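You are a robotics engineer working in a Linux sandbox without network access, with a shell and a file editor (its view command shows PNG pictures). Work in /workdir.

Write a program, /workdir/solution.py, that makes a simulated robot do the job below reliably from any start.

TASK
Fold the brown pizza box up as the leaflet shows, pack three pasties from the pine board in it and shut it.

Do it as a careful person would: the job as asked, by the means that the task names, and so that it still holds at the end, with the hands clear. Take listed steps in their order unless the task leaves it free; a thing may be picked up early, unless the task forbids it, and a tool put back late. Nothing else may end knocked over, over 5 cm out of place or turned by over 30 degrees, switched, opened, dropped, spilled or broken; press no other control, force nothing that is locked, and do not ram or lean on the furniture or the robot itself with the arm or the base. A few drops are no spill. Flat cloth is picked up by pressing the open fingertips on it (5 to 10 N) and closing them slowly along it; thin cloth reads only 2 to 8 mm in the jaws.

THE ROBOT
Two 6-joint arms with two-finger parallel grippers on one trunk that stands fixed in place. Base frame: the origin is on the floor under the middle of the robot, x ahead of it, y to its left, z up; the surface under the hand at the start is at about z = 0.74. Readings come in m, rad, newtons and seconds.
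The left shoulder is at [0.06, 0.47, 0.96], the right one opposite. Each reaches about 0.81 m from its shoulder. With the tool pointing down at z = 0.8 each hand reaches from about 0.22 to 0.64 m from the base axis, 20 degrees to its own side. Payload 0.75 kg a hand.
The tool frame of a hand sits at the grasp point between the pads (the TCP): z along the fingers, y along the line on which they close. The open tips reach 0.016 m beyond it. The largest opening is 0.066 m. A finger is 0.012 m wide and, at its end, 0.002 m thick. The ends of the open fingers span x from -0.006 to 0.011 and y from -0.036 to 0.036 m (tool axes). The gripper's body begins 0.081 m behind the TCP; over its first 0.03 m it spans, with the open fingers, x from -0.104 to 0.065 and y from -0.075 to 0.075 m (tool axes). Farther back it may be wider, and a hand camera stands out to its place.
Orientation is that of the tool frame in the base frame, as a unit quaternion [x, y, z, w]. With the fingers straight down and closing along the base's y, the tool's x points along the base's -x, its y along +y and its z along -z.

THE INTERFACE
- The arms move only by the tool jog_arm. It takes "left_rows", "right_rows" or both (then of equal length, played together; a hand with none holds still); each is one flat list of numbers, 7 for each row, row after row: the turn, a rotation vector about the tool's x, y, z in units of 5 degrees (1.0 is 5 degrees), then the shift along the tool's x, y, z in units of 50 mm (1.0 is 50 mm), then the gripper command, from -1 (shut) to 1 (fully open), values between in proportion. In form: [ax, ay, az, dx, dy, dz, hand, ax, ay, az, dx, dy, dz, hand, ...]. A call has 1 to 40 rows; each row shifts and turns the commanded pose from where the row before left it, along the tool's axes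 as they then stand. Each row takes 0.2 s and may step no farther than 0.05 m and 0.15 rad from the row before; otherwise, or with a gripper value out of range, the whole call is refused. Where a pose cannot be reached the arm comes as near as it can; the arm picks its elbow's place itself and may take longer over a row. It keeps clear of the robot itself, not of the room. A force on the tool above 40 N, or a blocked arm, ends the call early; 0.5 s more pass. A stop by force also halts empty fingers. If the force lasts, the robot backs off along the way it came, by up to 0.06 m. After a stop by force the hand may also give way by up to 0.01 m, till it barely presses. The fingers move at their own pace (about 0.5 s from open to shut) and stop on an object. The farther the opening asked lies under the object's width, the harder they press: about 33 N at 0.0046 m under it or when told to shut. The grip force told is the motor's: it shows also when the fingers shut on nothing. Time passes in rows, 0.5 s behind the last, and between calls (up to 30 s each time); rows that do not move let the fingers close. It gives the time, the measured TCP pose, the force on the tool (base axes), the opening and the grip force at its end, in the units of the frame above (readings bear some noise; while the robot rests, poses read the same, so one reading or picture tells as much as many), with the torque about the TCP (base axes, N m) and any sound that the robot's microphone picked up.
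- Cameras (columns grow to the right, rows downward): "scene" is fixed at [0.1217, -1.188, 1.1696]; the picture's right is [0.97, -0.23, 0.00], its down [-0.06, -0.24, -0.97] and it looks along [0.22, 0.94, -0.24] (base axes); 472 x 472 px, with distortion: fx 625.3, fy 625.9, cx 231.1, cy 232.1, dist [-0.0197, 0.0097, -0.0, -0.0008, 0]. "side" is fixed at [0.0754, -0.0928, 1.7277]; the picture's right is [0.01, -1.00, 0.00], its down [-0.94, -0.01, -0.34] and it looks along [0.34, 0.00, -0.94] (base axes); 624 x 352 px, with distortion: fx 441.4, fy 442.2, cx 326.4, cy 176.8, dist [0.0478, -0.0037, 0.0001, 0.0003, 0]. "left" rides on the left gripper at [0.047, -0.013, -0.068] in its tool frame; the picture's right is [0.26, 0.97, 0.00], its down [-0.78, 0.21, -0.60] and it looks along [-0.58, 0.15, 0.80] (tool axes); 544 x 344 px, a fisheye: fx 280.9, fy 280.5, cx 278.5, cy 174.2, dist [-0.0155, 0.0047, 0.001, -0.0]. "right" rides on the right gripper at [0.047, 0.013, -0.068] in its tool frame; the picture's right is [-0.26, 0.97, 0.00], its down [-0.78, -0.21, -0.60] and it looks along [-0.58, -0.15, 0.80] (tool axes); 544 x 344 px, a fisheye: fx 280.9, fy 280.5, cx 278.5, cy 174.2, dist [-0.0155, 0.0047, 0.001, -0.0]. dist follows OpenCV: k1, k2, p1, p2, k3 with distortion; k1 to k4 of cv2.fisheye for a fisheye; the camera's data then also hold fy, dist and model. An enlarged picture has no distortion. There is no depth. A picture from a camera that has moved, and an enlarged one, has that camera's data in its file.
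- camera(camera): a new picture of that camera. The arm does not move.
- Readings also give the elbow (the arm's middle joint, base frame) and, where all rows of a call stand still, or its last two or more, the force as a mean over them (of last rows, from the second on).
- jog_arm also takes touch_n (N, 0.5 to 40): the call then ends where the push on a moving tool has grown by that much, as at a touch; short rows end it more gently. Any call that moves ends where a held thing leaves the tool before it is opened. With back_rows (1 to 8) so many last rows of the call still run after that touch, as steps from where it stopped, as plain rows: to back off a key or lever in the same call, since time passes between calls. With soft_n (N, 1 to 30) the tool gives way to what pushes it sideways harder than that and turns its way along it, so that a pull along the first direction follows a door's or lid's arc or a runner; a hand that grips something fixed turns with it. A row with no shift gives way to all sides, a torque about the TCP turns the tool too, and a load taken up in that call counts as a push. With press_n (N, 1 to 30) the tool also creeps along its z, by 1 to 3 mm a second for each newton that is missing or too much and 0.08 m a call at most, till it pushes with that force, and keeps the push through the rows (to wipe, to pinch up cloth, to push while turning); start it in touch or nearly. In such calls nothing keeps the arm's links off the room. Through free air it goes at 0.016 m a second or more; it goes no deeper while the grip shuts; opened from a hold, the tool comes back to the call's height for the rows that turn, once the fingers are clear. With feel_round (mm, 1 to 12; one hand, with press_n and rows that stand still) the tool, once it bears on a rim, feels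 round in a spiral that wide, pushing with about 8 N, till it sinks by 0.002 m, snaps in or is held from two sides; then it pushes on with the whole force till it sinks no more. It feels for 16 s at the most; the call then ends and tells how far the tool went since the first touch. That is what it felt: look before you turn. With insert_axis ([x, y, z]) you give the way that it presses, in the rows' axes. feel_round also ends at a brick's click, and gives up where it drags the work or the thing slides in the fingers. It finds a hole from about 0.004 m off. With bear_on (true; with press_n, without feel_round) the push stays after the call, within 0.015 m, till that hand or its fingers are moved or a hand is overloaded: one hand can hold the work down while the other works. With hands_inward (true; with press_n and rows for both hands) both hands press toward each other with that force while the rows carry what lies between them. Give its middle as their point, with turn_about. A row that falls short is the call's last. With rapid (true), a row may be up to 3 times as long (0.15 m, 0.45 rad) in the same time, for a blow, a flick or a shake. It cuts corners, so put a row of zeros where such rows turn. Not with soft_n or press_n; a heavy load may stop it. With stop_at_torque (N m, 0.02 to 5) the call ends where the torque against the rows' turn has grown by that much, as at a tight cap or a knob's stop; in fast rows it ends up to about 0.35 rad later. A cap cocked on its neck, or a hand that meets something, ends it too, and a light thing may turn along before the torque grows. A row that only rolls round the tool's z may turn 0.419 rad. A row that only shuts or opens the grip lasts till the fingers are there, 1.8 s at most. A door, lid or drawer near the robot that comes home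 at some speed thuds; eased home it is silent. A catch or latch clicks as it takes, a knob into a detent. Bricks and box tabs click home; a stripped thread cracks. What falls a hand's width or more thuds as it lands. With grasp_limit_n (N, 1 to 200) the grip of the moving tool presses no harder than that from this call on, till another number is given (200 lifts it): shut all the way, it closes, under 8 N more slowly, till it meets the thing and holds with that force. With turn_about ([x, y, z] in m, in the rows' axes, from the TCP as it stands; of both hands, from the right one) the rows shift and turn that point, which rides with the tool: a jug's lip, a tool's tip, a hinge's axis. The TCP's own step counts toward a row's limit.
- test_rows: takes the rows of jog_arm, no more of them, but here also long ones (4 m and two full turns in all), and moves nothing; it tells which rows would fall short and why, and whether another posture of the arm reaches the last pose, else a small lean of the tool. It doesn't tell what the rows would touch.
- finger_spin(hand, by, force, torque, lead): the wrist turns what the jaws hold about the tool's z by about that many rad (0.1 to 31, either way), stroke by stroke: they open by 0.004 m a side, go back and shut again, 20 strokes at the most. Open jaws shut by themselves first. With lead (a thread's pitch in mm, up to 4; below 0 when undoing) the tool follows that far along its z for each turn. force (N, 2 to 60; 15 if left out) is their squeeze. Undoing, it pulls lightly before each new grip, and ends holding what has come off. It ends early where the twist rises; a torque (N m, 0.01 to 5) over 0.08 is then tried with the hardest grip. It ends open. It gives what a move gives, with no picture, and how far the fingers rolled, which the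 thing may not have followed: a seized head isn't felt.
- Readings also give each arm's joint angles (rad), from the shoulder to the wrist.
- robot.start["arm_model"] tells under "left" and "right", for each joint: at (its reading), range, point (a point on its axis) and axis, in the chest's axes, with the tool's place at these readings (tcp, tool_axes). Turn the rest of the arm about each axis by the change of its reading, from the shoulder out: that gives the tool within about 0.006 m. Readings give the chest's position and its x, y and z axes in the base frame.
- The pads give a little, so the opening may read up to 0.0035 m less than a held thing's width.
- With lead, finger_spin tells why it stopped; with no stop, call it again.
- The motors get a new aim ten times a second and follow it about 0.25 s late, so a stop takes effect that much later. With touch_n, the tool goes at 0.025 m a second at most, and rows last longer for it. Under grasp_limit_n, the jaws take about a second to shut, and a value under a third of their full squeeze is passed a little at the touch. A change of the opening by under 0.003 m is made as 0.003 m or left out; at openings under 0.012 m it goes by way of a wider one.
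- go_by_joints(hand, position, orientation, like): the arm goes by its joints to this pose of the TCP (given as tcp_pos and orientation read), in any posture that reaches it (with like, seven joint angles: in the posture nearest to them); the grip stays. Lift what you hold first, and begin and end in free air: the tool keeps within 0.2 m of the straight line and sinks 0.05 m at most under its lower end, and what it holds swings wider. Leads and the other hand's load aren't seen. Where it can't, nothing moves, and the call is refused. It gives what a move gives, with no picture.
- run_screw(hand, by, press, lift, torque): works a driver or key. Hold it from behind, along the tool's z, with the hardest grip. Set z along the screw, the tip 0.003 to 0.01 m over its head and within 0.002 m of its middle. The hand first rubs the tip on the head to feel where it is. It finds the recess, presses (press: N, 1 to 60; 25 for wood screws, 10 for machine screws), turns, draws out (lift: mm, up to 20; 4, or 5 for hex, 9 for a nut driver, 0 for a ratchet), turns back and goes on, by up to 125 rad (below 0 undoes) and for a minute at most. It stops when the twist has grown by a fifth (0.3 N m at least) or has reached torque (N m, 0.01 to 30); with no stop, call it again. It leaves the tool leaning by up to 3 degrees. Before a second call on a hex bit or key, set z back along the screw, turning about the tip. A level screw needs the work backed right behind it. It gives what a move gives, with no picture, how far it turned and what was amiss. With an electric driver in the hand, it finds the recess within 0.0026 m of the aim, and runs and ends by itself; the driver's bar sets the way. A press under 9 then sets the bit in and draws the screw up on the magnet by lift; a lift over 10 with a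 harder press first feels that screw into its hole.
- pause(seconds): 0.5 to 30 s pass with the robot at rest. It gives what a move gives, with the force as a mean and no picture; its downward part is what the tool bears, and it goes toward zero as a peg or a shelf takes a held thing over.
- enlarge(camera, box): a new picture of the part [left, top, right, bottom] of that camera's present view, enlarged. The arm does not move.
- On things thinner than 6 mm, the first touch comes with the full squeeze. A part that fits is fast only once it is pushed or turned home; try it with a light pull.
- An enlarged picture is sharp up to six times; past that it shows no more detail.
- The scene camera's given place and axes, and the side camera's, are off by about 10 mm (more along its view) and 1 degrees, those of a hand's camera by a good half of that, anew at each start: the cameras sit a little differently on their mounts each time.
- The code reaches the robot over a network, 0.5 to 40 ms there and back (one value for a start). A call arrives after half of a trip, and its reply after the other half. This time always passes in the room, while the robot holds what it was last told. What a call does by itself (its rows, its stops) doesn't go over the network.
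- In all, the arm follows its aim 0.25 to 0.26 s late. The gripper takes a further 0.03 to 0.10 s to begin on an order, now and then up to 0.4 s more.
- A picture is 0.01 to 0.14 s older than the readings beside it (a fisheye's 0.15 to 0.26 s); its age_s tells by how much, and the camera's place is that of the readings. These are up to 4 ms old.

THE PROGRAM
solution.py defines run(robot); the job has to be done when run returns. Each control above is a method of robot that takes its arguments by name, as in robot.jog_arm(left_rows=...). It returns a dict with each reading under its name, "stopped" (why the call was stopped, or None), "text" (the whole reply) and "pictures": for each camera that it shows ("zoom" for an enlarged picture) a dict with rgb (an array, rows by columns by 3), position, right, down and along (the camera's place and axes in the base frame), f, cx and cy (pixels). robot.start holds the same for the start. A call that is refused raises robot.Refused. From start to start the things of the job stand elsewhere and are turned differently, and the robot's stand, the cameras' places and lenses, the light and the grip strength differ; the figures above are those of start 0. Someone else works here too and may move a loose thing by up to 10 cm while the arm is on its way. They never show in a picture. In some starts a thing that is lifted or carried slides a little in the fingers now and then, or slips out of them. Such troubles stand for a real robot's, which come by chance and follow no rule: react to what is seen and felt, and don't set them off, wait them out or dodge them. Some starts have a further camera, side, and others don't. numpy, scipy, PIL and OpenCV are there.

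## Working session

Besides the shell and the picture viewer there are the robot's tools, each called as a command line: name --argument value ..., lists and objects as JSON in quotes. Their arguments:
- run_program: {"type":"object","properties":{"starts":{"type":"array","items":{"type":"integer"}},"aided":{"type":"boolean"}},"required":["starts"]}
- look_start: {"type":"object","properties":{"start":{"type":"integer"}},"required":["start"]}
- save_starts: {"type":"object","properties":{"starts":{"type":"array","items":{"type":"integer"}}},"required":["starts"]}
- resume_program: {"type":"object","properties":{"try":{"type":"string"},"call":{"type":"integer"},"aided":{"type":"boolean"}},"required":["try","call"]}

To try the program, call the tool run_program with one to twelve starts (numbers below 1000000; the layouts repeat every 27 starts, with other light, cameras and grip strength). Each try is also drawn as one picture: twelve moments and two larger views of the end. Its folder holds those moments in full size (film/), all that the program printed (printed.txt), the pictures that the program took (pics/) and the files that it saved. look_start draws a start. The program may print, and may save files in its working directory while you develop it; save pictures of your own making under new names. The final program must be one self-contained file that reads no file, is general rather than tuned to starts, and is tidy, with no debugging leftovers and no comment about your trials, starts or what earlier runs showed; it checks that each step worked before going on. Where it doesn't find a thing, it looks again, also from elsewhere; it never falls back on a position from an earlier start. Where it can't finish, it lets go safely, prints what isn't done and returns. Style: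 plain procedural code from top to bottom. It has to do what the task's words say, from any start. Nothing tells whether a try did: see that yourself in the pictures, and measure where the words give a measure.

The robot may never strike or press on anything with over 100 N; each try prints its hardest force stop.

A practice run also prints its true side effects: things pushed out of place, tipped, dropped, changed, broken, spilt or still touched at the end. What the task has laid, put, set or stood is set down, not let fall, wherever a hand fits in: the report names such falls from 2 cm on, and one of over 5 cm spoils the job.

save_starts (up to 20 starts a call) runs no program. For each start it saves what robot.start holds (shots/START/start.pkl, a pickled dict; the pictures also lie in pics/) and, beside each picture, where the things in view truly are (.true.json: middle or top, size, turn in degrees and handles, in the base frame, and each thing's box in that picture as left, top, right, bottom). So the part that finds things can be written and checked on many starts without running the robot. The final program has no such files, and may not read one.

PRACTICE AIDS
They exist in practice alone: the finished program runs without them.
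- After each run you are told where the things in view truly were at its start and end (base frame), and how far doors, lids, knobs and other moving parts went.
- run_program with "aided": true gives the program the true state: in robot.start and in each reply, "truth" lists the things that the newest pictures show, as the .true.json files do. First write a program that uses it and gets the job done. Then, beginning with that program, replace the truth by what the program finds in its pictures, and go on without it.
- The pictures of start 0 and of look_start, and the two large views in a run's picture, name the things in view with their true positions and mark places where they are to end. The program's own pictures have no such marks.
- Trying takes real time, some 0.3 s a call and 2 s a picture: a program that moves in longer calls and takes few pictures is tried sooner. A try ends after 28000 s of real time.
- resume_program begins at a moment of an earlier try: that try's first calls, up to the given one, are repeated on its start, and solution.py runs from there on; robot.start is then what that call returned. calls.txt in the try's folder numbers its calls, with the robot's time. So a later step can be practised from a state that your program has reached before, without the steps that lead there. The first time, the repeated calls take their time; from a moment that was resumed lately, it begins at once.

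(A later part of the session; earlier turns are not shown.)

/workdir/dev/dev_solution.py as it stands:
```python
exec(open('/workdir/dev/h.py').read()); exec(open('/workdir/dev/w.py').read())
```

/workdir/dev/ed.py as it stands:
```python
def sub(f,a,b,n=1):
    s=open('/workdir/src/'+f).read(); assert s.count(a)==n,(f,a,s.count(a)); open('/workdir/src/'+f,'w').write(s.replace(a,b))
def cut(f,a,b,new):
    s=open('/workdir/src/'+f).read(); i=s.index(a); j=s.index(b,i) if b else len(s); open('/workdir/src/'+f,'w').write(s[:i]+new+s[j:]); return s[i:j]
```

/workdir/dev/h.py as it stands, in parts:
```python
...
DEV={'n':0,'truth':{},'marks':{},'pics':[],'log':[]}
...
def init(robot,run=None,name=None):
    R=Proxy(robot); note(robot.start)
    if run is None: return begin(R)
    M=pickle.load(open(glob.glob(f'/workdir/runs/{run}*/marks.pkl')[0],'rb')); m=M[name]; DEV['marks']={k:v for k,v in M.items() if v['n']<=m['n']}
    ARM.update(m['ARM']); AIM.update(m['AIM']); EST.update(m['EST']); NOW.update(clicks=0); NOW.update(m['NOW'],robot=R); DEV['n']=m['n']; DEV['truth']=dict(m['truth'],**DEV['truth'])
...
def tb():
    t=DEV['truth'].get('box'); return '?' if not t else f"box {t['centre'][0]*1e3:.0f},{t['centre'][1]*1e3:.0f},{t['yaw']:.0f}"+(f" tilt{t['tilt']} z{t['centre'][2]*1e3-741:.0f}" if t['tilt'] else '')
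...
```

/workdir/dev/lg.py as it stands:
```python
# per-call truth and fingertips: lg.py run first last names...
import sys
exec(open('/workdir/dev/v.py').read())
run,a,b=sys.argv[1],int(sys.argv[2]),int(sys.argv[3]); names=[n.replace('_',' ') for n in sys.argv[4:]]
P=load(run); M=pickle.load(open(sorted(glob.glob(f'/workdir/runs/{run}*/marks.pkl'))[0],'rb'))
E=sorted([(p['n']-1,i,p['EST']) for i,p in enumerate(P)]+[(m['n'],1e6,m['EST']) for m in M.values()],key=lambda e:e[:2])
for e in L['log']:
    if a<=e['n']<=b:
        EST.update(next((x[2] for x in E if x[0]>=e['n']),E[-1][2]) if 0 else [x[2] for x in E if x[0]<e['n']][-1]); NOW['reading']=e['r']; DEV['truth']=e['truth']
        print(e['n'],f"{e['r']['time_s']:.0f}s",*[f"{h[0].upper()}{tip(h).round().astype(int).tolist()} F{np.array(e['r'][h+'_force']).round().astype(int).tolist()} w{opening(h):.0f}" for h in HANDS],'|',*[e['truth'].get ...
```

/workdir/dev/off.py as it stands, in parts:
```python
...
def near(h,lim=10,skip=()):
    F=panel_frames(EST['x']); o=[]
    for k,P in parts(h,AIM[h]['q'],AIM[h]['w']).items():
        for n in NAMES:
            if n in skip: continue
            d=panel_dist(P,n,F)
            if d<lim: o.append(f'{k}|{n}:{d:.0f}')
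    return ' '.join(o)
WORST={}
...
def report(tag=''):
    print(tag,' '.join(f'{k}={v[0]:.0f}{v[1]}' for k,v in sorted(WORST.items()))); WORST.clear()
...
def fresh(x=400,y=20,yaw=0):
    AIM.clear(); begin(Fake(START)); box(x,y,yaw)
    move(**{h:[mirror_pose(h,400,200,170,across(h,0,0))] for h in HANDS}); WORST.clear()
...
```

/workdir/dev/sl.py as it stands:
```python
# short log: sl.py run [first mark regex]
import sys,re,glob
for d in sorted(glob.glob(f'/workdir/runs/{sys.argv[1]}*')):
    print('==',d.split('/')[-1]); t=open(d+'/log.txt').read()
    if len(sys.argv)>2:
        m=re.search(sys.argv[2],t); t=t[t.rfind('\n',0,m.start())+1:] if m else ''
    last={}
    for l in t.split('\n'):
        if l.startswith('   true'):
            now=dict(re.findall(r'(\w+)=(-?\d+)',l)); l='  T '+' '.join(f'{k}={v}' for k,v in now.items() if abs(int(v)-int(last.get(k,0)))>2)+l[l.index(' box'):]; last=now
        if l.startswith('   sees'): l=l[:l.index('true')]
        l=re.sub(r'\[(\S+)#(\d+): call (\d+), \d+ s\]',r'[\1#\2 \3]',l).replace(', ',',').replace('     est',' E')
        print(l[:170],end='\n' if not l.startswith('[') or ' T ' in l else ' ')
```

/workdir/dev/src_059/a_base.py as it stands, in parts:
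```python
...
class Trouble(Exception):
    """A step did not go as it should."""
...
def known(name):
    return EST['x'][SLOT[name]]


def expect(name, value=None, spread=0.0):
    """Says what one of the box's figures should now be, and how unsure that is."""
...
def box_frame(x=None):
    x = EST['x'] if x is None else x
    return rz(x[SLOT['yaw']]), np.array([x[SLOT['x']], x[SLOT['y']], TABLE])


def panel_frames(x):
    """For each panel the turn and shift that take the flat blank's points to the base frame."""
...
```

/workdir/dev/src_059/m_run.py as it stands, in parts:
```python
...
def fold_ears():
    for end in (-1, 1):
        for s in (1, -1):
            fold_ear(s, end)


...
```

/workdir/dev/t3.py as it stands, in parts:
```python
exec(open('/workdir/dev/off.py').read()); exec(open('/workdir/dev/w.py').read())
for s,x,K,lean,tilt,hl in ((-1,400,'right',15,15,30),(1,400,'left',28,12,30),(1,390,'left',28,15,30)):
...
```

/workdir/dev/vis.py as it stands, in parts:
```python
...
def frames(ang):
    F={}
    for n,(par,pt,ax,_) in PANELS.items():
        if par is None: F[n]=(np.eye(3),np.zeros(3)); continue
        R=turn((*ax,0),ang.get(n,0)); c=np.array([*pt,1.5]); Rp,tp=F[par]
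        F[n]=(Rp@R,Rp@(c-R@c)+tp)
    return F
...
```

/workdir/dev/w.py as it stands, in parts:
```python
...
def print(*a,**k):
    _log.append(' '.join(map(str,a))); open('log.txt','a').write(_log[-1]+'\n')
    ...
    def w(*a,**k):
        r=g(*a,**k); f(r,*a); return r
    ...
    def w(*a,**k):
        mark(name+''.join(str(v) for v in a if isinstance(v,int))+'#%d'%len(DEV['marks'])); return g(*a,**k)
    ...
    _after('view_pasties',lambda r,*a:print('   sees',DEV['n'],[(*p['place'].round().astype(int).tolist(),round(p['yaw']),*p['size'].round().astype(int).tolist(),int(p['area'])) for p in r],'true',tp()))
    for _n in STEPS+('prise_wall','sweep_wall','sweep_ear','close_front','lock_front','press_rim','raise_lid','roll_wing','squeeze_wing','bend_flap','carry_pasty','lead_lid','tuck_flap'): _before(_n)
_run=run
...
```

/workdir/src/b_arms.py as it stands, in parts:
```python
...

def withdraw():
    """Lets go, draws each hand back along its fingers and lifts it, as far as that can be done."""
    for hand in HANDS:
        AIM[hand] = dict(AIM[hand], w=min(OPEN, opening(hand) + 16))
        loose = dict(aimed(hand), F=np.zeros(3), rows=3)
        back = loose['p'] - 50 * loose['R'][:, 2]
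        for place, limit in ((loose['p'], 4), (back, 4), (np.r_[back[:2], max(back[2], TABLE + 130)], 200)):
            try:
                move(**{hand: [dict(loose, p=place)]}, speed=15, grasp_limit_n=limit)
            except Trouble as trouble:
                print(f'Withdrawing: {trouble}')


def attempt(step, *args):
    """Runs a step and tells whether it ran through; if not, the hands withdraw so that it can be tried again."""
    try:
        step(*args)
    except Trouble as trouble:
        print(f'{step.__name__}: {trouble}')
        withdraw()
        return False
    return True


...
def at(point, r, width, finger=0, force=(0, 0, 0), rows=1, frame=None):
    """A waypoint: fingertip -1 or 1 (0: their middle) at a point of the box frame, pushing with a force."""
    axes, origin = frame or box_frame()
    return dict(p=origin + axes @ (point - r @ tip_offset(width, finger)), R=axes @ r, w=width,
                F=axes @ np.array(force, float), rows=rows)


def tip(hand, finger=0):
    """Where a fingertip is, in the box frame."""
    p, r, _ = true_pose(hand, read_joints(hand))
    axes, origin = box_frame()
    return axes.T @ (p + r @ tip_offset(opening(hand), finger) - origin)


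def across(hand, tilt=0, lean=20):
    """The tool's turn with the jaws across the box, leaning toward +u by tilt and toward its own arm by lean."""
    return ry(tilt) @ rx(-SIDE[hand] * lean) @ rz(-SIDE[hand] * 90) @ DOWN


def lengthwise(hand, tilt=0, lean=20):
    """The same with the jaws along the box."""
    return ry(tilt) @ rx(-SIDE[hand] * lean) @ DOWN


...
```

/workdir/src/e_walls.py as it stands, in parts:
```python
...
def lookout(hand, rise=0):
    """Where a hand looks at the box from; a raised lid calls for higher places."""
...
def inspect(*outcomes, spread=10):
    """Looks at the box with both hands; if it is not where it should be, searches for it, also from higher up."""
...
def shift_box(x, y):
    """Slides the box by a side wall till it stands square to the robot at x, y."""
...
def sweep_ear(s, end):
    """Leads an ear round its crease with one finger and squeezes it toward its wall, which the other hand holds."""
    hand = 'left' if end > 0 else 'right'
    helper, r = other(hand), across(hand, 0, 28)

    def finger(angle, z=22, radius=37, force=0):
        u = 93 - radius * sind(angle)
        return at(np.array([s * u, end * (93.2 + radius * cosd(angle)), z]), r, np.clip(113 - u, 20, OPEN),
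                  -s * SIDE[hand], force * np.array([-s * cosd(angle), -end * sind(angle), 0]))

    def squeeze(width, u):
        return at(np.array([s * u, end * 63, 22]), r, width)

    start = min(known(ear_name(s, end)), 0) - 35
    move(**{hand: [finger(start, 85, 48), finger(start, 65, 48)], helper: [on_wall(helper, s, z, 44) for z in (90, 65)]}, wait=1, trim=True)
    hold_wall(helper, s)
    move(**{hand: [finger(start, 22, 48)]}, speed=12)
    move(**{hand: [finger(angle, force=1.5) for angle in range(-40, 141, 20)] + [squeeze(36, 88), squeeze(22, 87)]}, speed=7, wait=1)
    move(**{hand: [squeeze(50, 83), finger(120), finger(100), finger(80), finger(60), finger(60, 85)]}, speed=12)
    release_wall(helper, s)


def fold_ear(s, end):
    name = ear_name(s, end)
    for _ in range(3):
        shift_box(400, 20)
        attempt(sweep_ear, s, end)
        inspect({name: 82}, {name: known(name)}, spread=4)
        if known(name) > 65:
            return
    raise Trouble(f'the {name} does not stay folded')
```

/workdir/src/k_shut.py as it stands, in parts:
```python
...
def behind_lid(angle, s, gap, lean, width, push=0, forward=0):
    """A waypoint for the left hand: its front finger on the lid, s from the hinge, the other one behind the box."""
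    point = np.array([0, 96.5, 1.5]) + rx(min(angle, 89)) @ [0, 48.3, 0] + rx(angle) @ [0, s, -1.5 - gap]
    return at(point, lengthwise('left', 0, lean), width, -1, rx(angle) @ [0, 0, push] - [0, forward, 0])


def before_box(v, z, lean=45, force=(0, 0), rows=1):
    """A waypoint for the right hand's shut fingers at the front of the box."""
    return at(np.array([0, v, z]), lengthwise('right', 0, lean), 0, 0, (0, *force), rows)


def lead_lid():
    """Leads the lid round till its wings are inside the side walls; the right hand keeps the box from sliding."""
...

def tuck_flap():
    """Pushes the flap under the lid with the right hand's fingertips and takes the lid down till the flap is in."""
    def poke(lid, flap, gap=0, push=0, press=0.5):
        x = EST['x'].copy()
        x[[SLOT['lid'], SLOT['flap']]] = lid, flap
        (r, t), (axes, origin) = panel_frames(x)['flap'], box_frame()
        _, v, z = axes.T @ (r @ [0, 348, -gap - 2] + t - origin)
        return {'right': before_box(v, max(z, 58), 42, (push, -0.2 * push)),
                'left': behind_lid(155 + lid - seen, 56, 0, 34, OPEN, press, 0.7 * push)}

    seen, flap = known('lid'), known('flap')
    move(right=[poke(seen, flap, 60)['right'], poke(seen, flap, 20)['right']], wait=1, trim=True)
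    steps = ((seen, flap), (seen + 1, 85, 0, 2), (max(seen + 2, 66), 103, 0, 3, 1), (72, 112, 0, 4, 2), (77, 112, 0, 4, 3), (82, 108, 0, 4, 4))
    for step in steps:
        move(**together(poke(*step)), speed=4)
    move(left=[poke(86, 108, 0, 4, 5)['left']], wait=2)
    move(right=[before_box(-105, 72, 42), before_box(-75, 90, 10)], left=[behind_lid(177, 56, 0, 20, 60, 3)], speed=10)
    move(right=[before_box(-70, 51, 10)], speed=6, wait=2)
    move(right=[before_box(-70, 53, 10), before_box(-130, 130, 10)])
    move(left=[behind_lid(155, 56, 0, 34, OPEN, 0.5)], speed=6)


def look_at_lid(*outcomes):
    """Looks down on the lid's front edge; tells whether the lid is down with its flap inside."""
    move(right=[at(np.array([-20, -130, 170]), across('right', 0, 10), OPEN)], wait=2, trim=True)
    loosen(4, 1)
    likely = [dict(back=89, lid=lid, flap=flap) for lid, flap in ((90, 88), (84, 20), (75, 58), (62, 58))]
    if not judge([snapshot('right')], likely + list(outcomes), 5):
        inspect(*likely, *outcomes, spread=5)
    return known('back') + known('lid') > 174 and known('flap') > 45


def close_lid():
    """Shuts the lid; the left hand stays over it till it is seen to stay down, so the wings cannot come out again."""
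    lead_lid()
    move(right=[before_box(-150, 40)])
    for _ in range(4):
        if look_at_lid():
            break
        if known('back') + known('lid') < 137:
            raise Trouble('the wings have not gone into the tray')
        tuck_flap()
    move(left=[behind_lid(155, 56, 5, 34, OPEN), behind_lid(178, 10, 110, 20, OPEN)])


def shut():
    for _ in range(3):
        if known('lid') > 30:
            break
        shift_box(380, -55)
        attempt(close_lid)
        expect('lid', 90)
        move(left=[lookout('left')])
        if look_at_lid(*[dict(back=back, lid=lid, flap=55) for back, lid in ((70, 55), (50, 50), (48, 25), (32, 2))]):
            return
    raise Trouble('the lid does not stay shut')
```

```bash
cd /workdir; python dev/lg.py 062_start1 192 203 back lid flap near_back_ear far_back_ear| cut -c1-170; python dev/lg.py 062_start4 170 184 back lid flap near_back_ear far_back_ear| cut -c1-170; for s in 5 2 4; do echo; n=$(grep -m1 -o 'tuck_flap#[0-9]*: call [0-9]*' runs/062_start$s/log.txt | grep -o '[0-9]*$'); python dev/lg.py 062_start$s $((n-3)) $((n+12)) back lid flap | cut -c1-170; done
```

```text
193 361s L[-1, 355, 74] F[1, 0, 3] w66 R[-90, -47, 63] F[2, 1, 3] w44 | -0.0 0.0 0.2 83.0 80.6 box 389,20,0
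194 365s L[-2, 355, 74] F[1, 1, 3] w66 R[-93, -45, 22] F[2, 2, 4] w2 | -0.0 -0.1 0.2 83.0 80.6 box 391,21,0
195 366s L[-2, 354, 74] F[1, 1, 1] w66 R[-93, -45, 22] F[2, 2, 3] w2 | -0.0 -0.1 0.2 83.0 80.6 box 391,21,0
196 368s L[-2, 360, 24] F[-4, -1, 2] w66 R[-94, -45, 33] F[4, 6, -5] w2 | -0.0 -1.8 0.2 83.0 80.6 box 389,24,1 tilt8 z16
197 369s L[-4, 322, 25] F[3, 0, -4] w66 R[-94, -45, 33] F[4, 6, -5] w2 | -0.0 -1.9 0.2 83.0 80.6 box 389,24,1 tilt8 z16
198 371s L[-3, 322, 25] F[3, 1, -4] w66 R[-93, -46, 22] F[-2, -3, 16] w2 | -0.0 3.5 0.3 83.0 80.6 box 391,19,0
199 380s L[6, 40, 228] F[-6, 9, -3] w66 R[-93, -47, 22] F[-1, -3, 17] w2 | -0.0 84.0 1.3 83.0 80.6 box 391,18,0
200 386s L[6, 39, 229] F[-5, 5, -2] w66 R[-93, -47, 22] F[-1, -2, 17] w2 | -0.0 85.2 1.3 83.0 80.6 box 391,18,0
201 392s L[1, 305, 254] F[0, -1, -5] w66 R[-93, -47, 22] F[-1, -1, 17] w2 | 7.9 85.2 1.3 83.0 80.8 box 391,18,0
202 395s L[2, 306, 255] F[1, -1, -4] w66 R[-94, -45, 89] F[0, -1, -4] w30 | 7.9 41.2 1.3 83.0 80.8 box 391,18,0
203 397s L[-36, 305, 301] F[-1, 0, -4] w66 R[-16, -11, 200] F[-7, -10, -3] w66 | 7.9 41.2 1.3 83.0 80.8 box 391,18,0
172 347s L[-135, 297, 150] F[1, 1, 3] w66 R[-1, 36, 18] F[-2, -3, 3] w0 | 37.3 -0.6 1.2 85.8 85.1 box 405,17,0
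173 349s L[-117, 253, 111] F[-4, 2, 2] w66 R[0, 41, 3] F[2, 2, 22] w0 | 37.2 -0.8 1.2 85.8 85.1 box 405,17,0
174 351s L[-117, 253, 110] F[-3, 2, 2] w2 R[0, 41, 3] F[2, 2, 22] w0 | 34.4 1.4 1.2 85.8 85.1 box 405,17,0
175 357s L[-68, 205, 158] F[-3, 4, 3] w2 R[0, 41, 3] F[0, 1, 22] w0 | 44.6 5.3 -6.3 85.8 85.6 box 405,17,0
176 362s L[-96, 266, 247] F[0, -1, -5] w30 R[0, 41, 3] F[2, 0, 21] w0 | 38.4 5.3 -1.3 85.8 85.1 box 405,17,0
177 363s L[-96, 265, 247] F[0, -1, -3] w30 R[0, 41, 110] F[1, 1, -3] w0 | 38.2 5.3 -1.3 85.8 85.1 box 405,17,0
178 367s L[-36, 293, 295] F[-5, 1, -4] w66 R[-16, -7, 199] F[8, 10, 0] w66 | 38.2 5.3 -1.3 85.8 85.1 box 405,17,0
181 371s L[129, 296, 157] F[10, 0, -2] w66 R[0, 38, 20] F[0, 0, 2] w0 | 38.2 5.3 -1.3 85.8 85.1 box 405,17,0
182 373s L[110, 248, 114] F[2, 0, 2] w66 R[0, 40, 3] F[-5, -5, 20] w0 | 38.2 -0.5 -1.3 85.8 85.1 box 405,17,0
183 375s L[110, 248, 113] F[3, 0, 2] w2 R[0, 40, 3] F[-5, -6, 20] w0 | 38.1 -0.8 -1.3 85.8 85.1 box 405,17,0
184 382s L[70, 208, 155] F[10, -4, -6] w2 R[-1, 41, 4] F[-2, -3, 19] w0 | 51.3 -2.1 -8.8 86.4 86.4 box 405,18,1

300 603s L[3, 80, 56] F[-4, 6, 3] w66 R[1, -102, 25] F[-2, -3, 2] w0 | 90.5 60.9 63.4 box 379,-57,0
301 604s L[2, 79, 57] F[-4, 6, 3] w66 R[1, -150, 38] F[5, 2, -6] w0 | 90.5 60.0 63.4 box 379,-59,0
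302 608s L[2, 78, 57] F[-3, 5, 3] w66 R[-21, -130, 172] F[0, 0, -4] w66 | 90.5 60.0 63.4 box 378,-60,0
304 612s L[4, 83, 57] F[-2, 4, 3] w66 R[0, -90, 151] F[1, 1, 3] w0 | 90.5 59.9 63.3 box 378,-60,0
305 613s L[2, 79, 56] F[-2, 5, 4] w66 R[-1, -80, 133] F[-6, -4, 2] w0 | 90.5 61.2 64.6 box 377,-64,0
306 615s L[2, 78, 55] F[-4, 9, 4] w66 R[1, -77, 123] F[-2, -6, 3] w0 | 90.0 63.4 92.2 box 378,-63,0
307 616s L[1, 75, 55] F[-2, 6, 4] w66 R[1, -74, 115] F[-4, -9, 4] w0 | 84.9 73.0 87.7 box 378,-61,0
308 617s L[0, 74, 49] F[-3, 10, 7] w66 R[4, -77, 97] F[1, -8, 6] w0 | 85.9 79.3 79.1 box 379,-58,1
309 619s L[0, 74, 45] F[-3, 13, 10] w66 R[5, -79, 89] F[-3, -12, 16] w0 | 86.2 81.8 76.0 box 379,-58,1
310 620s L[3, 75, 45] F[0, 0, -1] w66 R[7, -82, 85] F[3, -1, -2] w0 | 86.6 81.9 66.2 box 382,-58,2
311 621s L[5, 73, 44] F[-6, 9, 4] w66 R[8, -83, 84] F[2, -2, -3] w0 | 86.4 82.1 66.2 box 383,-59,1
312 623s L[2, 97, 84] F[6, -6, -4] w66 R[7, -83, 84] F[2, -1, -2] w0 | 86.4 82.2 66.2 box 383,-58,1
313 624s L[1, 99, 114] F[0, -1, -4] w66 R[7, -83, 85] F[2, -1, -2] w0 | 86.4 82.1 66.2 box 383,-58,1
314 625s L[1, 99, 115] F[0, 0, -4] w66 R[8, -81, 85] F[3, 0, 0] w16 | 86.1 79.8 65.9 box 383,-51,1
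315 626s L[1, 99, 115] F[0, -1, -4] w66 R[7, -113, 123] F[6, 4, -3] w16 | 66.4 56.2 64.0 box 383,-51,1

327 664s L[4, 77, 59] F[-6, 6, 3] w64 R[3, -100, 25] F[0, -2, 1] w0 | 90.5 63.5 57.3 box 377,-57,0
328 665s L[4, 76, 59] F[-5, 6, 3] w64 R[2, -149, 39] F[4, 1, -5] w0 | 90.5 63.9 57.3 box 377,-57,0
329 669s L[4, 76, 59] F[-2, 3, 2] w64 R[-17, -131, 173] F[0, 0, -4] w66 | 90.5 64.0 57.3 box 377,-57,0
331 673s L[8, 75, 59] F[-1, 2, 2] w64 R[-1, -93, 140] F[-4, -3, 1] w0 | 90.5 64.1 57.3 box 377,-57,0
332 675s L[6, 76, 59] F[7, -6, -3] w64 R[1, -84, 124] F[-4, -3, 3] w0 | 90.3 63.9 62.4 box 377,-57,0
333 676s L[6, 76, 59] F[-1, 5, 3] w64 R[1, -79, 114] F[-3, -6, 2] w0 | 85.9 70.0 80.7 box 377,-57,0
334 677s L[5, 74, 59] F[-3, 6, 5] w64 R[0, -74, 107] F[-3, -8, 2] w0 | 84.8 71.9 101.6 box 377,-57,0
335 678s L[5, 74, 58] F[-3, 10, 8] w64 R[1, -69, 101] F[1, -5, 3] w0 | 85.1 72.6 117.9 box 377,-57,0
336 679s L[5, 71, 54] F[-4, 10, 8] w64 R[-2, -72, 85] F[0, -4, 2] w0 | 88.0 73.6 123.4 box 377,-58,0
337 681s L[6, 70, 49] F[-3, 8, 11] w65 R[-4, -75, 70] F[2, -2, 1] w0 | 89.9 76.1 123.4 box 377,-58,0
338 682s L[6, 69, 48] F[-4, 10, 15] w65 R[-3, -76, 68] F[1, -4, 2] w0 | 90.5 76.1 122.6 box 378,-59,0
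339 684s L[6, 72, 46] F[-4, 7, 3] w60 R[1, -72, 91] F[-3, -4, 1] w0 | 88.6 89.7 89.9 box 377,-59,0
340 686s L[4, 72, 44] F[-4, 3, 1] w60 R[3, -69, 53] F[1, 1, 4] w0 | 88.3 92.4 87.5 box 377,-59,0
341 688s L[4, 71, 44] F[-3, 4, 1] w60 R[2, -127, 132] F[5, 4, -2] w0 | 88.3 92.4 87.4 box 377,-59,0
342 689s L[3, 76, 57] F[5, -6, -4] w66 R[2, -128, 132] F[4, 5, -2] w0 | 88.3 92.8 87.1 box 377,-59,0

315 618s L[7, 80, 57] F[-5, 6, 3] w66 R[4, -100, 25] F[-2, -2, 3] w0 | 90.5 59.7 64.2 box 379,-61,-2
316 619s L[7, 80, 57] F[-3, 6, 3] w66 R[2, -148, 38] F[4, 2, -5] w0 | 90.5 59.8 64.2 box 379,-61,-2
317 622s L[7, 79, 57] F[-2, 4, 3] w66 R[-16, -132, 173] F[1, 1, -5] w66 | 90.5 59.8 64.2 box 379,-62,-2
319 627s L[4, 80, 57] F[-2, 4, 2] w66 R[0, -91, 149] F[1, -1, 2] w0 | 90.5 59.9 64.2 box 379,-62,-2
320 628s L[5, 79, 57] F[-6, 5, 2] w66 R[1, -82, 136] F[-3, -3, 1] w0 | 90.5 59.9 64.2 box 379,-64,-2
321 630s L[3, 75, 58] F[-5, 6, 3] w66 R[1, -77, 125] F[-2, -4, 2] w0 | 89.2 63.2 80.9 box 378,-64,-2
322 631s L[2, 74, 55] F[-3, 8, 4] w66 R[0, -74, 112] F[0, -6, 4] w0 | 84.7 72.0 94.8 box 378,-63,-2
323 632s L[3, 72, 52] F[-4, 10, 7] w66 R[-1, -75, 93] F[1, -4, 3] w0 | 86.6 72.7 112.2 box 378,-63,-2
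324 634s L[3, 71, 47] F[-5, 10, 9] w66 R[-2, -77, 76] F[1, -3, 2] w0 | 86.9 77.7 116.6 box 378,-64,-2
325 635s L[3, 70, 41] F[-3, 7, 9] w66 R[-3, -78, 61] F[2, -3, 2] w0 | 86.5 83.2 116.8 box 378,-64,-2
326 636s L[4, 69, 40] F[-3, 9, 14] w66 R[-3, -79, 59] F[1, -3, 2] w0 | 86.5 83.9 118.5 box 378,-65,-2
327 638s L[1, 73, 43] F[-6, 7, 2] w60 R[2, -72, 94] F[-5, -4, 0] w0 | 87.2 90.0 88.9 box 377,-65,-2
328 641s L[1, 73, 42] F[-2, 2, 2] w60 R[2, -68, 54] F[0, 0, 3] w0 | 87.4 92.2 87.3 box 377,-65,-2
329 642s L[1, 73, 42] F[-1, 2, 1] w60 R[2, -126, 131] F[4, 4, -1] w0 | 87.4 92.3 87.3 box 377,-65,-2
330 643s L[1, 77, 56] F[7, -6, -3] w66 R[1, -127, 130] F[5, 5, -2] w0 | 87.4 92.6 87.1 box 377,-65,-2
```

```bash
cd /workdir; python - <<'E'
exec(open('dev/ed.py').read())
sub('e_walls.py','squeeze(22, 87)]','squeeze(18 - 4 * end, 88 + end)]')
sub('e_walls.py',"""        shift_box(400, 20)
        attempt(sweep_ear, s, end)
        inspect({name: 82}, {name: known(name)}, spread=4)""","""        shift_box(402 - 8 * s, 20)
        attempt(sweep_ear, s, end)
        inspect({name: 86 + 3 * end}, {name: known(name)}, spread=4)""")
sub('m_run.py',"""    for end in (-1, 1):
        for s in (1, -1):""","""    for s in (1, -1):
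        for end in (-1, 1):""")
sub('b_arms.py','''def withdraw():
    """Lets go, draws each hand back along its fingers and lifts it, as far as that can be done."""
    for hand in HANDS:''','''def withdraw(hands=HANDS):
    """Lets go, draws each hand back along its fingers and lifts it, as far as that can be done."""
    for hand in hands:''')
sub('b_arms.py','def attempt(step, *args):','def attempt(step, *args, hands=HANDS):')
sub('b_arms.py','''{trouble}')
        withdraw()''','''{trouble}')
        withdraw(hands)''')
cut('k_shut.py','def tuck_flap','def look_at_lid','''def push_back_wall():
    """Pushes the back wall upright, which takes a lid that is already creased into the tray, and goes on to the lid."""
    def behind(angle, width, lean, gap=0, push=0):
        point = np.array([0, 96.5, 1.5]) + rx(angle) @ [0, 36, -1.5 - gap]
        return at(point, lengthwise('left', 0, lean), width, 1, (0, -push, 0))

    start = known('back')
    move(left=[at(np.array([0, 240, z]), lengthwise('left', 0, 58), 4, 1) for z in (200, 50)],
         right=[before_box(-140, 110), before_box(-115, 25)], wait=1, trim=True)
    move(left=[behind(start - 5, 4, 58, 8)], right=[before_box(-100, 25)], speed=15)
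    move(left=[behind(angle, 4, 58, push=3) for angle in (start, 88)], right=[before_box(-100, 25, force=(3, 0))], speed=4)
    move(left=[behind(88, OPEN, 58, push=3), behind(88, OPEN, 46, push=2), holding_lid()], right=[before_box(-100, 25, force=(1.5, 0))], speed=10, spin=3)


def astride(angle, flap, reach=22, push=0):
    """A waypoint for the right hand: one fingertip on the lid, shut to this angle, the other one on the flap."""
    x = EST['x'].copy()
    x[[SLOT['back'], SLOT['lid'], SLOT['flap']]] = 87, angle - 87, flap
    frames, (axes, origin) = panel_frames(x), box_frame()
    upper, lower = [axes.T @ (r @ [0, v, 0] + t - origin) for (r, t), v in ((frames['lid'], 306), (frames['flap'], 328 + reach))]
    _, dv, dz = upper - lower
    return at(upper, lengthwise('right', 0, np.degrees(np.arctan2(dz, dv))), np.hypot(dv, dz), 1, (0, push, 0))


def tuck_flap():
    """Bends the flap under the lid between the right hand's fingertips, takes both down and presses the lid shut."""
    seen = known('back') + known('lid')
    start = np.clip(seen + 5, 158, 162)
    move(right=[astride(min(seen, start) - 8, 40)], wait=1, trim=True)
    steps = ((start, 40), (start, 70, 22, 1), (start, 95, 22, 3), (start, 116, 22, 4), (166, 116, 22, 4), (170, 113, 21, 4),
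             (174, 100, 12, 2), (177, 45, 12), (180, 5, 12))
    move(right=[astride(*step) for step in steps], speed=4, spin=4)
    move(right=[before_box(-68, 51, 0, (0, -2))], speed=4, wait=2)
    move(right=[before_box(-68, 54, 0), before_box(-110, 130, 10)])


''')
sub('k_shut.py','def before_box','''def holding_lid():
    return behind_lid(155, 56, 0, 34, OPEN, 0.5)


def before_box''')
cut('k_shut.py','def close_lid',None,'''def close_lid():
    """Shuts the lid; the left hand stays over it till it is seen to stay down, so the wings cannot come out again."""
    if known('lid') < 20:
        lead_lid()
    else:
        push_back_wall()
    move(right=[before_box(-150, 40), before_box(-170, 150, 20)])
    for _ in range(4):
        if look_at_lid():
            break
        if known('back') + known('lid') < 137:
            raise Trouble('the wings have not gone into the tray')
        move(left=[holding_lid()], speed=6)
        attempt(tuck_flap, hands=['right'])
    move(left=[behind_lid(155, 56, 5, 34, OPEN), behind_lid(178, 10, 110, 20, OPEN)])


def shut():
    for _ in range(4):
        shift_box(380, -55)
        attempt(close_lid)
        expect('lid', 90)
        move(left=[lookout('left')])
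        if look_at_lid(*[dict(back=back, lid=lid, flap=60) for back, lid in ((70, 55), (50, 50), (48, 25), (32, 2))]):
            return
    raise Trouble('the lid does not stay shut')


''')
s=open('dev/w.py').read().replace("'tuck_flap')","'tuck_flap','push_back_wall')"); open('dev/w.py','w').write(s)
E
cat > dev/x.py <<'E'
exec(open('/workdir/dev/off.py').read())
def state(**k):
    for n,v in k.items(): expect(n.replace('_',' '),v)
F_=dict(near=89,far=89,front=90,rim=90,inner=90,near_wing=96,far_wing=96,flap=60,near_front_ear=90,far_front_ear=90,near_back_ear=90,far_back_ear=90)
fresh(380,-55); state(**F_,back=50,lid=50); move(**{h:[lookout(h)] for h in HANDS}); WORST.clear()
_m=move
def move(**k):
    n=max(len(k.get(h,[])) for h in HANDS)
    for i in range(n):
        _m(**{h:[k[h][min(i,len(k[h])-1)]] for h in HANDS if h in k})
        print([ (h[0],tip(h,-1).round().tolist()[1:],tip(h,1).round().tolist()[1:],near(h,8)) for h in HANDS if h in k])
push_back_wall(); report('push')
state(back=89,lid=62); move(right=[before_box(-150, 40), before_box(-170, 150, 20),at(np.array([-20, -130, 170]), across('right', 0, 10), OPEN)]); tuck_flap(); report('tuck')
E
python dev/x.py | cut -c1-250
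```

```text
[('l', [238.0, 203.0], [240.0, 200.0], ''), ('r', [-140.0, 110.0], [-140.0, 110.0], '')]
[('l', [238.0, 53.0], [240.0, 50.0], ''), ('r', [-115.0, 25.0], [-115.0, 25.0], '')]
[('l', [127.0, 24.0], [129.0, 20.0], 'finger-1|back:4 finger-1|lid:4'), ('r', [-100.0, 25.0], [-100.0, 25.0], 'finger-1|front:2 finger+1|front:1 finger+1|inner:7')]
[('l', [119.0, 32.0], [121.0, 28.0], 'finger-1|back:0 finger-1|lid:0 finger+1|back:0 finger+1|lid:6'), ('r', [-100.0, 25.0], [-100.0, 25.0], 'finger-1|front:2 finger+1|front:1 finger+1|inner:7')]
[('l', [97.0, 41.0], [99.0, 37.0], 'finger-1|lid:0 finger+1|back:0 finger+1|lid:0'), ('r', [-100.0, 25.0], [-100.0, 25.0], 'finger-1|front:2 finger+1|front:1 finger+1|inner:7')]
[('l', [64.0, 93.0], [99.0, 37.0], 'finger-1|lid:0 carr-1|lid:0 finger+1|back:0 finger+1|lid:0'), ('r', [-100.0, 25.0], [-100.0, 25.0], 'finger-1|front:2 finger+1|front:1 finger+1|inner:7')]
[('l', [53.0, 85.0], [99.0, 37.0], 'carr-1|lid:0 finger+1|back:5 finger+1|lid:0 body|lid:1 cam|lid:1'), ('r', [-100.0, 25.0], [-100.0, 25.0], 'finger-1|front:2 finger+1|front:1 finger+1|inner:7')]
[('l', [47.0, 75.0], [102.0, 38.0], 'carr-1|lid:0 finger+1|lid:0 body|lid:0 cam|lid:0'), ('r', [-100.0, 25.0], [-100.0, 25.0], 'finger-1|front:2 finger+1|front:1 finger+1|inner:7')]
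push l limit=28j1 l q5=32 r limit=37j1 r q5=39 stand=151r table=24lcarr+1
[('r', [-150.0, 40.0], [-150.0, 40.0], '')]
[('r', [-170.0, 150.0], [-170.0, 150.0], '')]
[('r', [-130.0, 170.0], [-130.0, 170.0], '')]
[('r', [-69.0, 160.0], [-29.0, 148.0], '')]
[('r', [-92.0, 113.0], [-50.0, 112.0], 'finger-1|flap:0 finger+1|lid:0')]
[('r', [-87.0, 103.0], [-50.0, 112.0], 'finger-1|flap:0 finger+1|lid:0')]
[('r', [-79.0, 98.0], [-50.0, 112.0], 'finger-1|flap:0 finger+1|lid:0 finger+1|flap:3')]
[('r', [-71.0, 96.0], [-50.0, 112.0], 'finger-1|flap:0 finger+1|lid:0 finger+1|flap:0')]
[('r', [-76.0, 72.0], [-57.0, 90.0], 'finger+1|lid:7 finger+1|flap:0')]
[('r', [-78.0, 61.0], [-59.0, 79.0], 'finger+1|flap:0')]
[('r', [-84.0, 57.0], [-61.0, 68.0], 'finger-1|rim:6 finger-1|inner:7 finger+1|lid:0 finger+1|flap:0 carr+1|lid:0 carr+1|flap:0')]
[('r', [-94.0, 52.0], [-62.0, 60.0], 'finger-1|front:2 finger-1|rim:1 finger-1|inner:4 finger+1|lid:0 finger+1|flap:8 carr+1|lid:0 carr+1|flap:0 cam|lid:7 cam|flap:0')]
[('r', [-96.0, 50.0], [-62.0, 51.0], 'finger-1|front:1 finger-1|rim:0 finger-1|inner:5 carr-1|flap:4 finger+1|lid:3 carr+1|lid:0 carr+1|flap:0 body|lid:8 body|flap:8 cam|lid:0 cam|flap:0')]
[('r', [-68.0, 51.0], [-68.0, 51.0], 'finger-1|flap:2 carr-1|lid:5 carr-1|flap:0 finger+1|lid:6 carr+1|lid:0 carr+1|flap:0 body|lid:8 body|flap:8 cam|lid:0 cam|flap:0')]
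[('r', [-68.0, 54.0], [-68.0, 54.0], 'finger-1|flap:0 carr-1|lid:5 carr-1|flap:0 finger+1|lid:3 carr+1|lid:0 carr+1|flap:0 cam|lid:0 cam|flap:0')]
[('r', [-110.0, 130.0], [-110.0, 130.0], '')]
tuck hands=49 r limit=29j1 r q5=36 stand=151r table=52rcarr-1
```

```bash
cd /workdir; python - <<'E'
exec(open('dev/ed.py').read())
sub('k_shut.py',"""    move(right=[astride(min(seen, start) - 8, 40)], wait=1, trim=True)
""","""    hover = astride(min(seen, start) - 6, 50)
    move(right=[dict(hover, p=hover['p'] + [0, -15, 35]), hover], wait=1, trim=True)
""")
E
cat > dev/step.py <<'E'
# splits moves into single waypoints and logs each
_mv=move
def stepwise(*names):
    def move_(**k):
        n=max(len(k.get(h,[])) for h in HANDS); rest={a:b for a,b in k.items() if a not in HANDS}
        for i in range(n):
            _mv(**{h:[k[h][min(i,len(k[h])-1)]] for h in HANDS if h in k},**{a:b for a,b in rest.items() if i==n-1 or a not in ('wait','trim')})
            print(DEV['n'],*[f"{h[0].upper()}{tip(h,-1).round().astype(int).tolist()}{tip(h,1).round().astype(int).tolist()[1:]} F{np.array(NOW['reading'][h+'_force']).round().astype(int).tolist()}" for h in HANDS],*[DEV['truth'].get(p) for p in names],tb())
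    globals()['move']=move_
E
cat > solution.py <<'E'
exec(open('/workdir/dev/h.py').read()); exec(open('/workdir/dev/w.py').read()); exec(open('/workdir/dev/step.py').read())
@guarded
def run(robot):
    init(robot,'062_start5','end'); stepwise('back','lid','flap')
    expect('lid',90); move(left=[lookout('left')]); look_at_lid(*[dict(back=back, lid=lid, flap=60) for back, lid in ((70, 55), (50, 50), (48, 25), (32, 2))])
    shut()
E
```

```text
(no output)
```

resume_program --try "062_start5" --call 325 --aided true

```text
start 5: the program ran to its end; ended at 873 s after 159 calls; force stops 1, the hardest at 44 N; side effects: none; picture: runs/063_start5/film.png
truly, at the start (base frame, m): brown pizza box middle [0.423, 0.028, 0.741], turned 24.0 degrees; pasty middle [0.372, -0.309, 0.764], turned -108.0 degrees; brown pizza box inside top [0.422, 0.03, 0.743], turned 24.0 degrees; pasty middle [0.445, -0.341, 0.764], turned -119.0 degrees; pasty middle [0.519, -0.373, 0.764], turned -111.0 degrees; pine board middle [0.445, -0.341, 0.746], turned -114.0 degrees; brown pizza box left front ear middle [0.366, -0.13, 0.741], turned to -0.0 degrees (shut 90.0, open 0.0); brown pizza box inner wall middle [0.493, -0.132, 0.741], turned to 0.0 degrees (shut 90.0, open 0.0); brown pizza box wall top middle [0.482, -0.107, 0.741], turned to -0.0 degrees (shut 90.0, open 0.0); brown pizza box left side middle [0.317, -0.018, 0.741], turned to 0.0 degrees (shut 90.0, open 0.0); brown pizza box front wall middle [0.471, -0.082, 0.741], turned to -0.0 degrees (shut 90.0, open 0.0); brown pizza box left back ear middle [0.269, 0.092, 0.741], turned to 0.0 degrees (shut 90.0, open 0.0); brown pizza box back wall middle [0.374, 0.139, 0.741], turned to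 -0.0 degrees (shut 90.0, open 0.0); brown pizza box left lid wing middle [0.23, 0.206, 0.741], turned to 0.0 degrees (shut 90.0, open 0.0); brown pizza box right front ear middle [0.577, -0.038, 0.741], turned to -0.0 degrees (shut 90.0, open 0.0); brown pizza box lid middle [0.328, 0.245, 0.741], turned to 0.0 degrees (shut 90.0, open 0.0)
truly, at the end (base frame, m): brown pizza box middle [0.374, -0.113, 0.741], turned 1.0 degrees; pasty middle [0.339, -0.142, 0.755], turned -88.0 degrees; brown pizza box inside top [0.374, -0.111, 0.743], turned 1.0 degrees; pasty middle [0.408, -0.135, 0.755], turned -87.0 degrees; pasty middle [0.369, -0.068, 0.755], turned -178.0 degrees; brown pizza box wall top middle [0.376, -0.207, 0.79], turned to 82.0 degrees (shut 90.0, open 0.0); brown pizza box front wall middle [0.376, -0.21, 0.766], turned to 89.5 degrees (shut 90.0, open 0.0); brown pizza box inner wall middle [0.376, -0.203, 0.767], turned to 97.1 degrees (shut 90.0, open 0.0); brown pizza box left front ear middle [0.313, -0.208, 0.766], turned to 89.6 degrees (shut 90.0, open 0.0); brown pizza box right front ear middle [0.439, -0.205, 0.766], turned to 89.6 degrees (shut 90.0, open 0.0); brown pizza box lid flap middle [0.372, -0.032, 0.965], turned to 63.5 degrees (shut 90.0, open 0.0); brown pizza box left side middle [0.282, -0.115, 0.766], turned to 88.8 degrees (shut 90.0, open 0.0); pine board middle [0.443, -0.34, 0.746], turned -114.0 degrees; brown pizza box left lid wing middle [0.286, -0.021, 0.87], turned to 94.1 degrees (shut 90.0, open 0.0); brown pizza box right side middle [0.466, -0.111, 0.766], turned to 88.8 degrees (shut 90.0, open 0.0); brown pizza box lid middle [0.371, 0.0, 0.869], turned to 48.2 degrees (shut 90.0, open 0.0)
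truly, parts that move: brown pizza box left front ear turns from 90 (shut) to 0 (open) degrees: -0 at the start, -22.4 to 158.3 on the way, 89.6 at the end; brown pizza box inner wall turns from 90 (shut) to 0 (open) degrees: 0 at the start, 0 to 118.2 on the way, 97.1 at the end; brown pizza box wall top turns from 90 (shut) to 0 (open) degrees: -0 at the start, -0 to 93.5 on the way, 82 at the end; brown pizza box left side turns from 90 (shut) to 0 (open) degrees: 0 at the start, 0 to 144.8 on the way, 88.8 at the end; brown pizza box front wall turns from 90 (shut) to 0 (open) degrees: -0 at the start, -0 to 90.5 on the way, 89.5 at the end; brown pizza box left back ear turns from 90 (shut) to 0 (open) degrees: 0 at the start, -24.1 to 154.8 on the way, 87.8 at the end; brown pizza box back wall turns from 90 (shut) to 0 (open) degrees: -0 at the start, -0.1 to 90.5 on the way, 68.1 at the end; brown pizza box left lid wing turns from 90 (shut) to 0 (open) degrees: 0 at the start, -0.2 to 170.8 on the way, 94.1 at the end
Traceback (most recent call last):
  File "<string>", line 33, in run
  File "solution.py", line 6, in run
    shut()
    ~~~~^^
  File "<string>", line 15, in w
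  File "/workdir/src/k_shut.py", line 
[end: call 484, 872 s]
   true fr=90 ri=82 in=97 ba=68 li=48 fl=64 ne=89 nfe=90 nbe=88 nw=94 fa=89 ffe=90 fbe=88 fw=95 box 374,-113,1 est 372.5,-107.2,1.6
```

```bash
cd /workdir; python dev/sl.py 063 | head -70
```

```text
== 063_start5
326 L[-63,336,189][333,189] F[1,0,2] R[7,-148,220][-147,220] F[1,1,-3] 66.3 48.9 64.0 box 383,-51,1
327 L[-63,337,188][333,188] F[1,0,3] R[13,-131,170][-131,170] F[1,2,4] 66.3 48.9 64.0 box 383,-51,1
  T fr=89 ri=84 in=95 ba=66 li=49 fl=64 ne=89 nfe=90 nbe=88 nw=94 fa=89 ffe=90 fbe=88 fw=95 box 383,-51,1 est 384.0,-48.8,1.1
 E 328  back=51 flap=60 lid=50 [(141,27),(162,23),(171,29),(163,37),(151,9),(160,8),(140,4),(140,42)]
[shut#31 328] [push_back_wall#32 328] 329 L[1,236,201][238,197] F[1,0,1] R[-1,-140,109][-140,109] F[1,0,3] 66.3 48.9 64.0 box 383,-51,1
330 L[-2,234,51][237,47] F[-5,1,3] R[-2,-118,24][-118,24] F[-4,-3,4] 51.4 48.9 64.0 box 383,-51,1
331 L[1,127,24][129,20] F[-3,2,3] R[-1,-99,24][-99,24] F[-4,-2,4] 51.4 48.9 64.0 box 383,-51,1
332 L[-2,116,31][118,27] F[0,2,-4] R[-1,-95,25][-95,25] F[-4,-5,2] 65.6 48.1 64.0 box 383,-49,1
333 L[3,100,39][102,36] F[-1,8,-4] R[-1,-96,24][-96,24] F[-5,-6,3] 90.5 48.6 64.0 box 386,-50,0
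334 L[16,74,96][109,40] F[0,8,-1] R[6,-106,23][-106,23] F[-3,-10,2] 90.5 48.6 64.0 box 393,-59,0 tilt17 z29
335 L[32,75,89][120,42] F[-1,13,1] R[8,-108,23][-108,23] F[-3,-10,2] 90.5 48.6 64.0 box 396,-61,-1 tilt18 z30
336 L[41,78,75][132,40] F[-3,18,5] R[9,-110,22][-110,22] F[-2,-11,4] 90.5 48.6 64.0 box 400,-62,-3 tilt14 z24
337 L[7,50,75][105,38] F[-5,6,1] R[0,-148,37][-148,37] F[5,1,-6] 84.2 49.5 64.0 box 380,-99,3 tilt10 z22
338 L[5,49,75][104,39] F[-4,4,0] R[0,-167,151][-167,151] F[0,0,-5] 63.3 50.8 63.8 box 378,-112,5
339 L[6,48,75][103,39] F[-2,4,1] R[13,-127,170][-128,170] F[-1,-1,-3] 63.7 50.8 63.8 box 378,-112,5
  T  box 378,-112,5 est 384.0,-48.8,1.1
 E 340 FAILED back=51 flap=60 lid=50 [(38,115),(50,93),(51,78),(47,67)]
341 L[-57,340,191][338,193] F[5,-3,-1] R[-5,-179,191][-178,191] F[6,4,0] 63.7 48.5 63.7 box 378,-112,5
  T li=48 box 378,-112,5 est 384.0,-48.8,1.1
 E 343 FAILED back=51 flap=60 lid=50 [(39,221),(53,133),(21,256),(59,105),(22,279),(60,117),(33,314),(38,181)]
  T  box 378,-112,5 est 384.0,-48.8,1.1
 E 343 FAILED back=51 flap=60 lid=50 [(24,181),(39,221),(23,212),(21,256),(39,193),(22,279),(36,242),(33,314)]
344 L[-62,342,249][341,249] F[0,-1,-3] R[-6,-181,251][-180,251] F[0,0,-4] 63.7 48.5 63.7 box 378,-112,5
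  T  box 378,-112,5 est 384.0,-48.8,1.1
 E 346 FAILED back=51 flap=60 lid=50 [(40,250),(71,133),(30,249),(84,110),(57,291),(92,90),(60,232),(92,76)]
  T  box 378,-112,5 est 384.0,-48.8,1.1
 E 346 FAILED back=51 flap=60 lid=50 [(46,190),(40,250),(35,203),(30,249),(44,211),(57,291),(51,205),(60,232)]
close_lid: the box was not recognised
347 L[-60,341,255][340,255] F[-3,1,-3] R[-6,-181,252][-180,252] F[2,1,-3] 63.7 48.5 63.7 box 378,-112,5
348 L[-60,350,300][349,299] F[0,0,-4] R[-6,-181,252][-179,252] F[0,0,-3] 63.7 48.5 63.7 box 378,-112,5
349 L[-59,350,301][349,301] F[0,0,-4] R[-6,-181,253][-179,252] F[1,1,-3] 63.7 48.5 63.7 box 378,-112,5
350 L[-59,350,301][349,301] F[0,0,-3] R[-5,-181,253][-179,253] F[1,-1,-2] 63.7 48.5 63.7 box 378,-112,5
351 L[-59,350,301][349,301] F[0,-1,-3] R[-5,-187,298][-186,298] F[0,-1,-4] 63.7 48.5 63.7 box 378,-112,5
352 L[-59,350,302][349,302] F[1,0,-1] R[-6,-187,299][-186,299] F[1,0,-3] 63.7 48.5 63.7 box 378,-112,5
353 L[-59,340,191][339,190] F[0,-1,3] R[-6,-187,299][-186,299] F[2,1,-4] 63.7 48.5 63.7 box 378,-112,5
354 L[-59,341,190][339,189] F[0,0,2] R[12,-129,169][-129,169] F[2,0,3] 63.7 48.5 63.7 box 378,-112,5
  T  box 378,-112,5 est 384.0,-48.8,1.1
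 E 355 FAILED back=51 flap=60 lid=90 [(47,106),(61,93),(60,82),(59,73),(50,103),(54,48),(46,59),(47,123)]
356 L[-60,341,190][339,189] F[0,0,2] R[-4,-179,190][-178,190] F[6,4,-2] 63.7 48.5 63.7 box 378,-112,5
  T  box 378,-112,5 est 379.0,-108.1,5.0
 E 358  back=51 flap=60 lid=48 [(54,252),(59,110),(49,294),(36,200),(79,26),(182,7),(93,3),(183,8),(91,3),(180,13),(40,213),(45,202)]
359 L[-26,403,190][396,189] F[0,-1,2] R[-72,-46,131][-46,130] F[0,0,2] 50.8 48.5 63.7 box 378,-112,5
360 L[-26,403,189][396,189] F[0,0,2] R[-73,-46,65][-47,64] F[-1,-1,2] 50.8 48.5 63.7 box 378,-112,5
361 L[-27,403,189][396,188] F[0,0,1] R[-70,-44,24][-44,23] F[2,2,1] 50.8 48.5 63.7 box 378,-112,5
362 L[-27,403,189][396,188] F[0,0,2] R[-91,-46,22][-46,22] F[-2,0,2] 50.6 48.4 63.7 box 378,-112,5
363 L[-27,403,189][396,188] F[-1,0,2] R[-91,-46,22][-46,22] F[-1,-1,2] 50.6 48.3 63.7 box 378,-112,5
364 L[-63,346,189][345,188] F[0,1,2] R[-89,-48,23][-48,23] F[-3,-5,2] 50.6 48.3 63.7 box 382,-63,-1
365 L[-63,346,189][345,188] F[0,-1,2] R[-89,-48,23][-48,23] F[-4,-4,0] 50.6 48.3 63.7 box 382,-63,-1
366 L[-63,346,189][345,188] F[0,0,1] R[-76,-46,24][-46,23] F[-1,-1,1] 50.5 48.3 63.7 box 382,-63,-1
367 L[-63,346,188][345,187] F[0,0,1] R[-76,-44,88][-44,88] F[0,0,-4] 50.5 48.3 63.7 box 382,-63,-1
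368 L[-67,343,192][344,192] F[6,-3,-1] R[-4,-178,192][-178,192] F[1,0,-5] 50.5 48.3 63.7 box 382,-63,-1
  T ba=50 box 382,-63,-1 est 382.3,-58.4,-1.3
 E 370  [(123,10),(202,0)]
[push_back_wall#33 370] 371 L[-5,236,201][238,198] F[0,1,1] R[1,-141,108][-141,108] F[2,0,2] 50.5 48.3 63.7 box 382,-63,-1
372 L[-6,234,53][236,49] F[-4,1,4] R[0,-118,23][-118,23] F[-4,-3,3] 50.5 48.3 63.7 box 382,-63,-1
373 L[0,127,26][129,23] F[-3,3,3] R[-1,-100,25][-100,25] F[-3,-3,3] 50.5 48.3 63.7 box 382,-63,-1
374 L[-3,115,32][117,29] F[0,2,-4] R[-1,-97,25][-97,25] F[-4,-4,2] 65.0 47.2 63.7 box 381,-61,-1
375 L[0,99,39][101,37] F[-1,6,-5] R[-1,-97,25][-97,25] F[-4,-6,3] 90.5 47.3 63.7 box 383,-62,-1
376 L[14,73,99][107,44] F[1,9,-1] R[6,-107,23][-107,23] F[-6,-10,4] 90.5 47.3 63.7 box 391,-71,-2 tilt18 z30
377 L[30,74,93][119,45] F[0,14,1] R[7,-107,22][-107,22] F[-5,-11,3] 90.5 47.3 63.7 box 392,-72,-3 tilt19 z32
378 L[41,77,79][131,42] F[-3,17,5] R[8,-109,22][-109,22] F[-5,-11,4] 90.5 47.3 63.7 box 397,-73,-5 tilt14 z24
379 L[5,49,77][104,40] F[-5,6,1] R[1,-152,37][-152,37] F[5,1,-7] 82.7 48.9 63.7 box 374,-112,2 tilt8 z17
380 L[5,48,78][102,41] F[-4,4,2] R[2,-168,149][-168,149] F[0,0,-4] 68.1 52.0 63.6 box 374,-114,1
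381 L[5,47,78][102,41] F[-4,4,1] R[15,-130,171][-130,171] F[-5,-4,-2] 68.3 52.0 63.6 box 374,-114,1
  T ba=68 li=52 box 374,-114,1 est 382.3,-58.4,-1.3
 E 382 FAILED back=51 flap=60 lid=48 [(38,121),(49,100),(54,87),(52,79)]
383 L[-73,346,192][348,193] F[5,-3,-1] R[2,-179,191][-181,191] F[5,3,-1] 68.3 48.3 63.6 box 373,-114,1
  T li=48 box 373,-114,1 est 382.3,-58.4,-1.3
 E 385 FAILED back=51 flap=60 lid=48 [(43,239),(56,145),(34,242),(74,121),(27,285),(70,101),(33,282),(74,98)]Traceback (most recent call last):
  File "/workdir/dev/sl.py", line 13, in <module>
    print(l[:170],end='\n' if not l.startswith('[') or ' T ' in l else ' ')
    ~~~~~^^^^^^^^^^^^^^^^^^^^^^^^^^^^^^^^^^^^^^^^^^^^^^^^^^^^^^^^^^^^^^^^^^
BrokenPipeError: [Errno 32] Broken pipe
```

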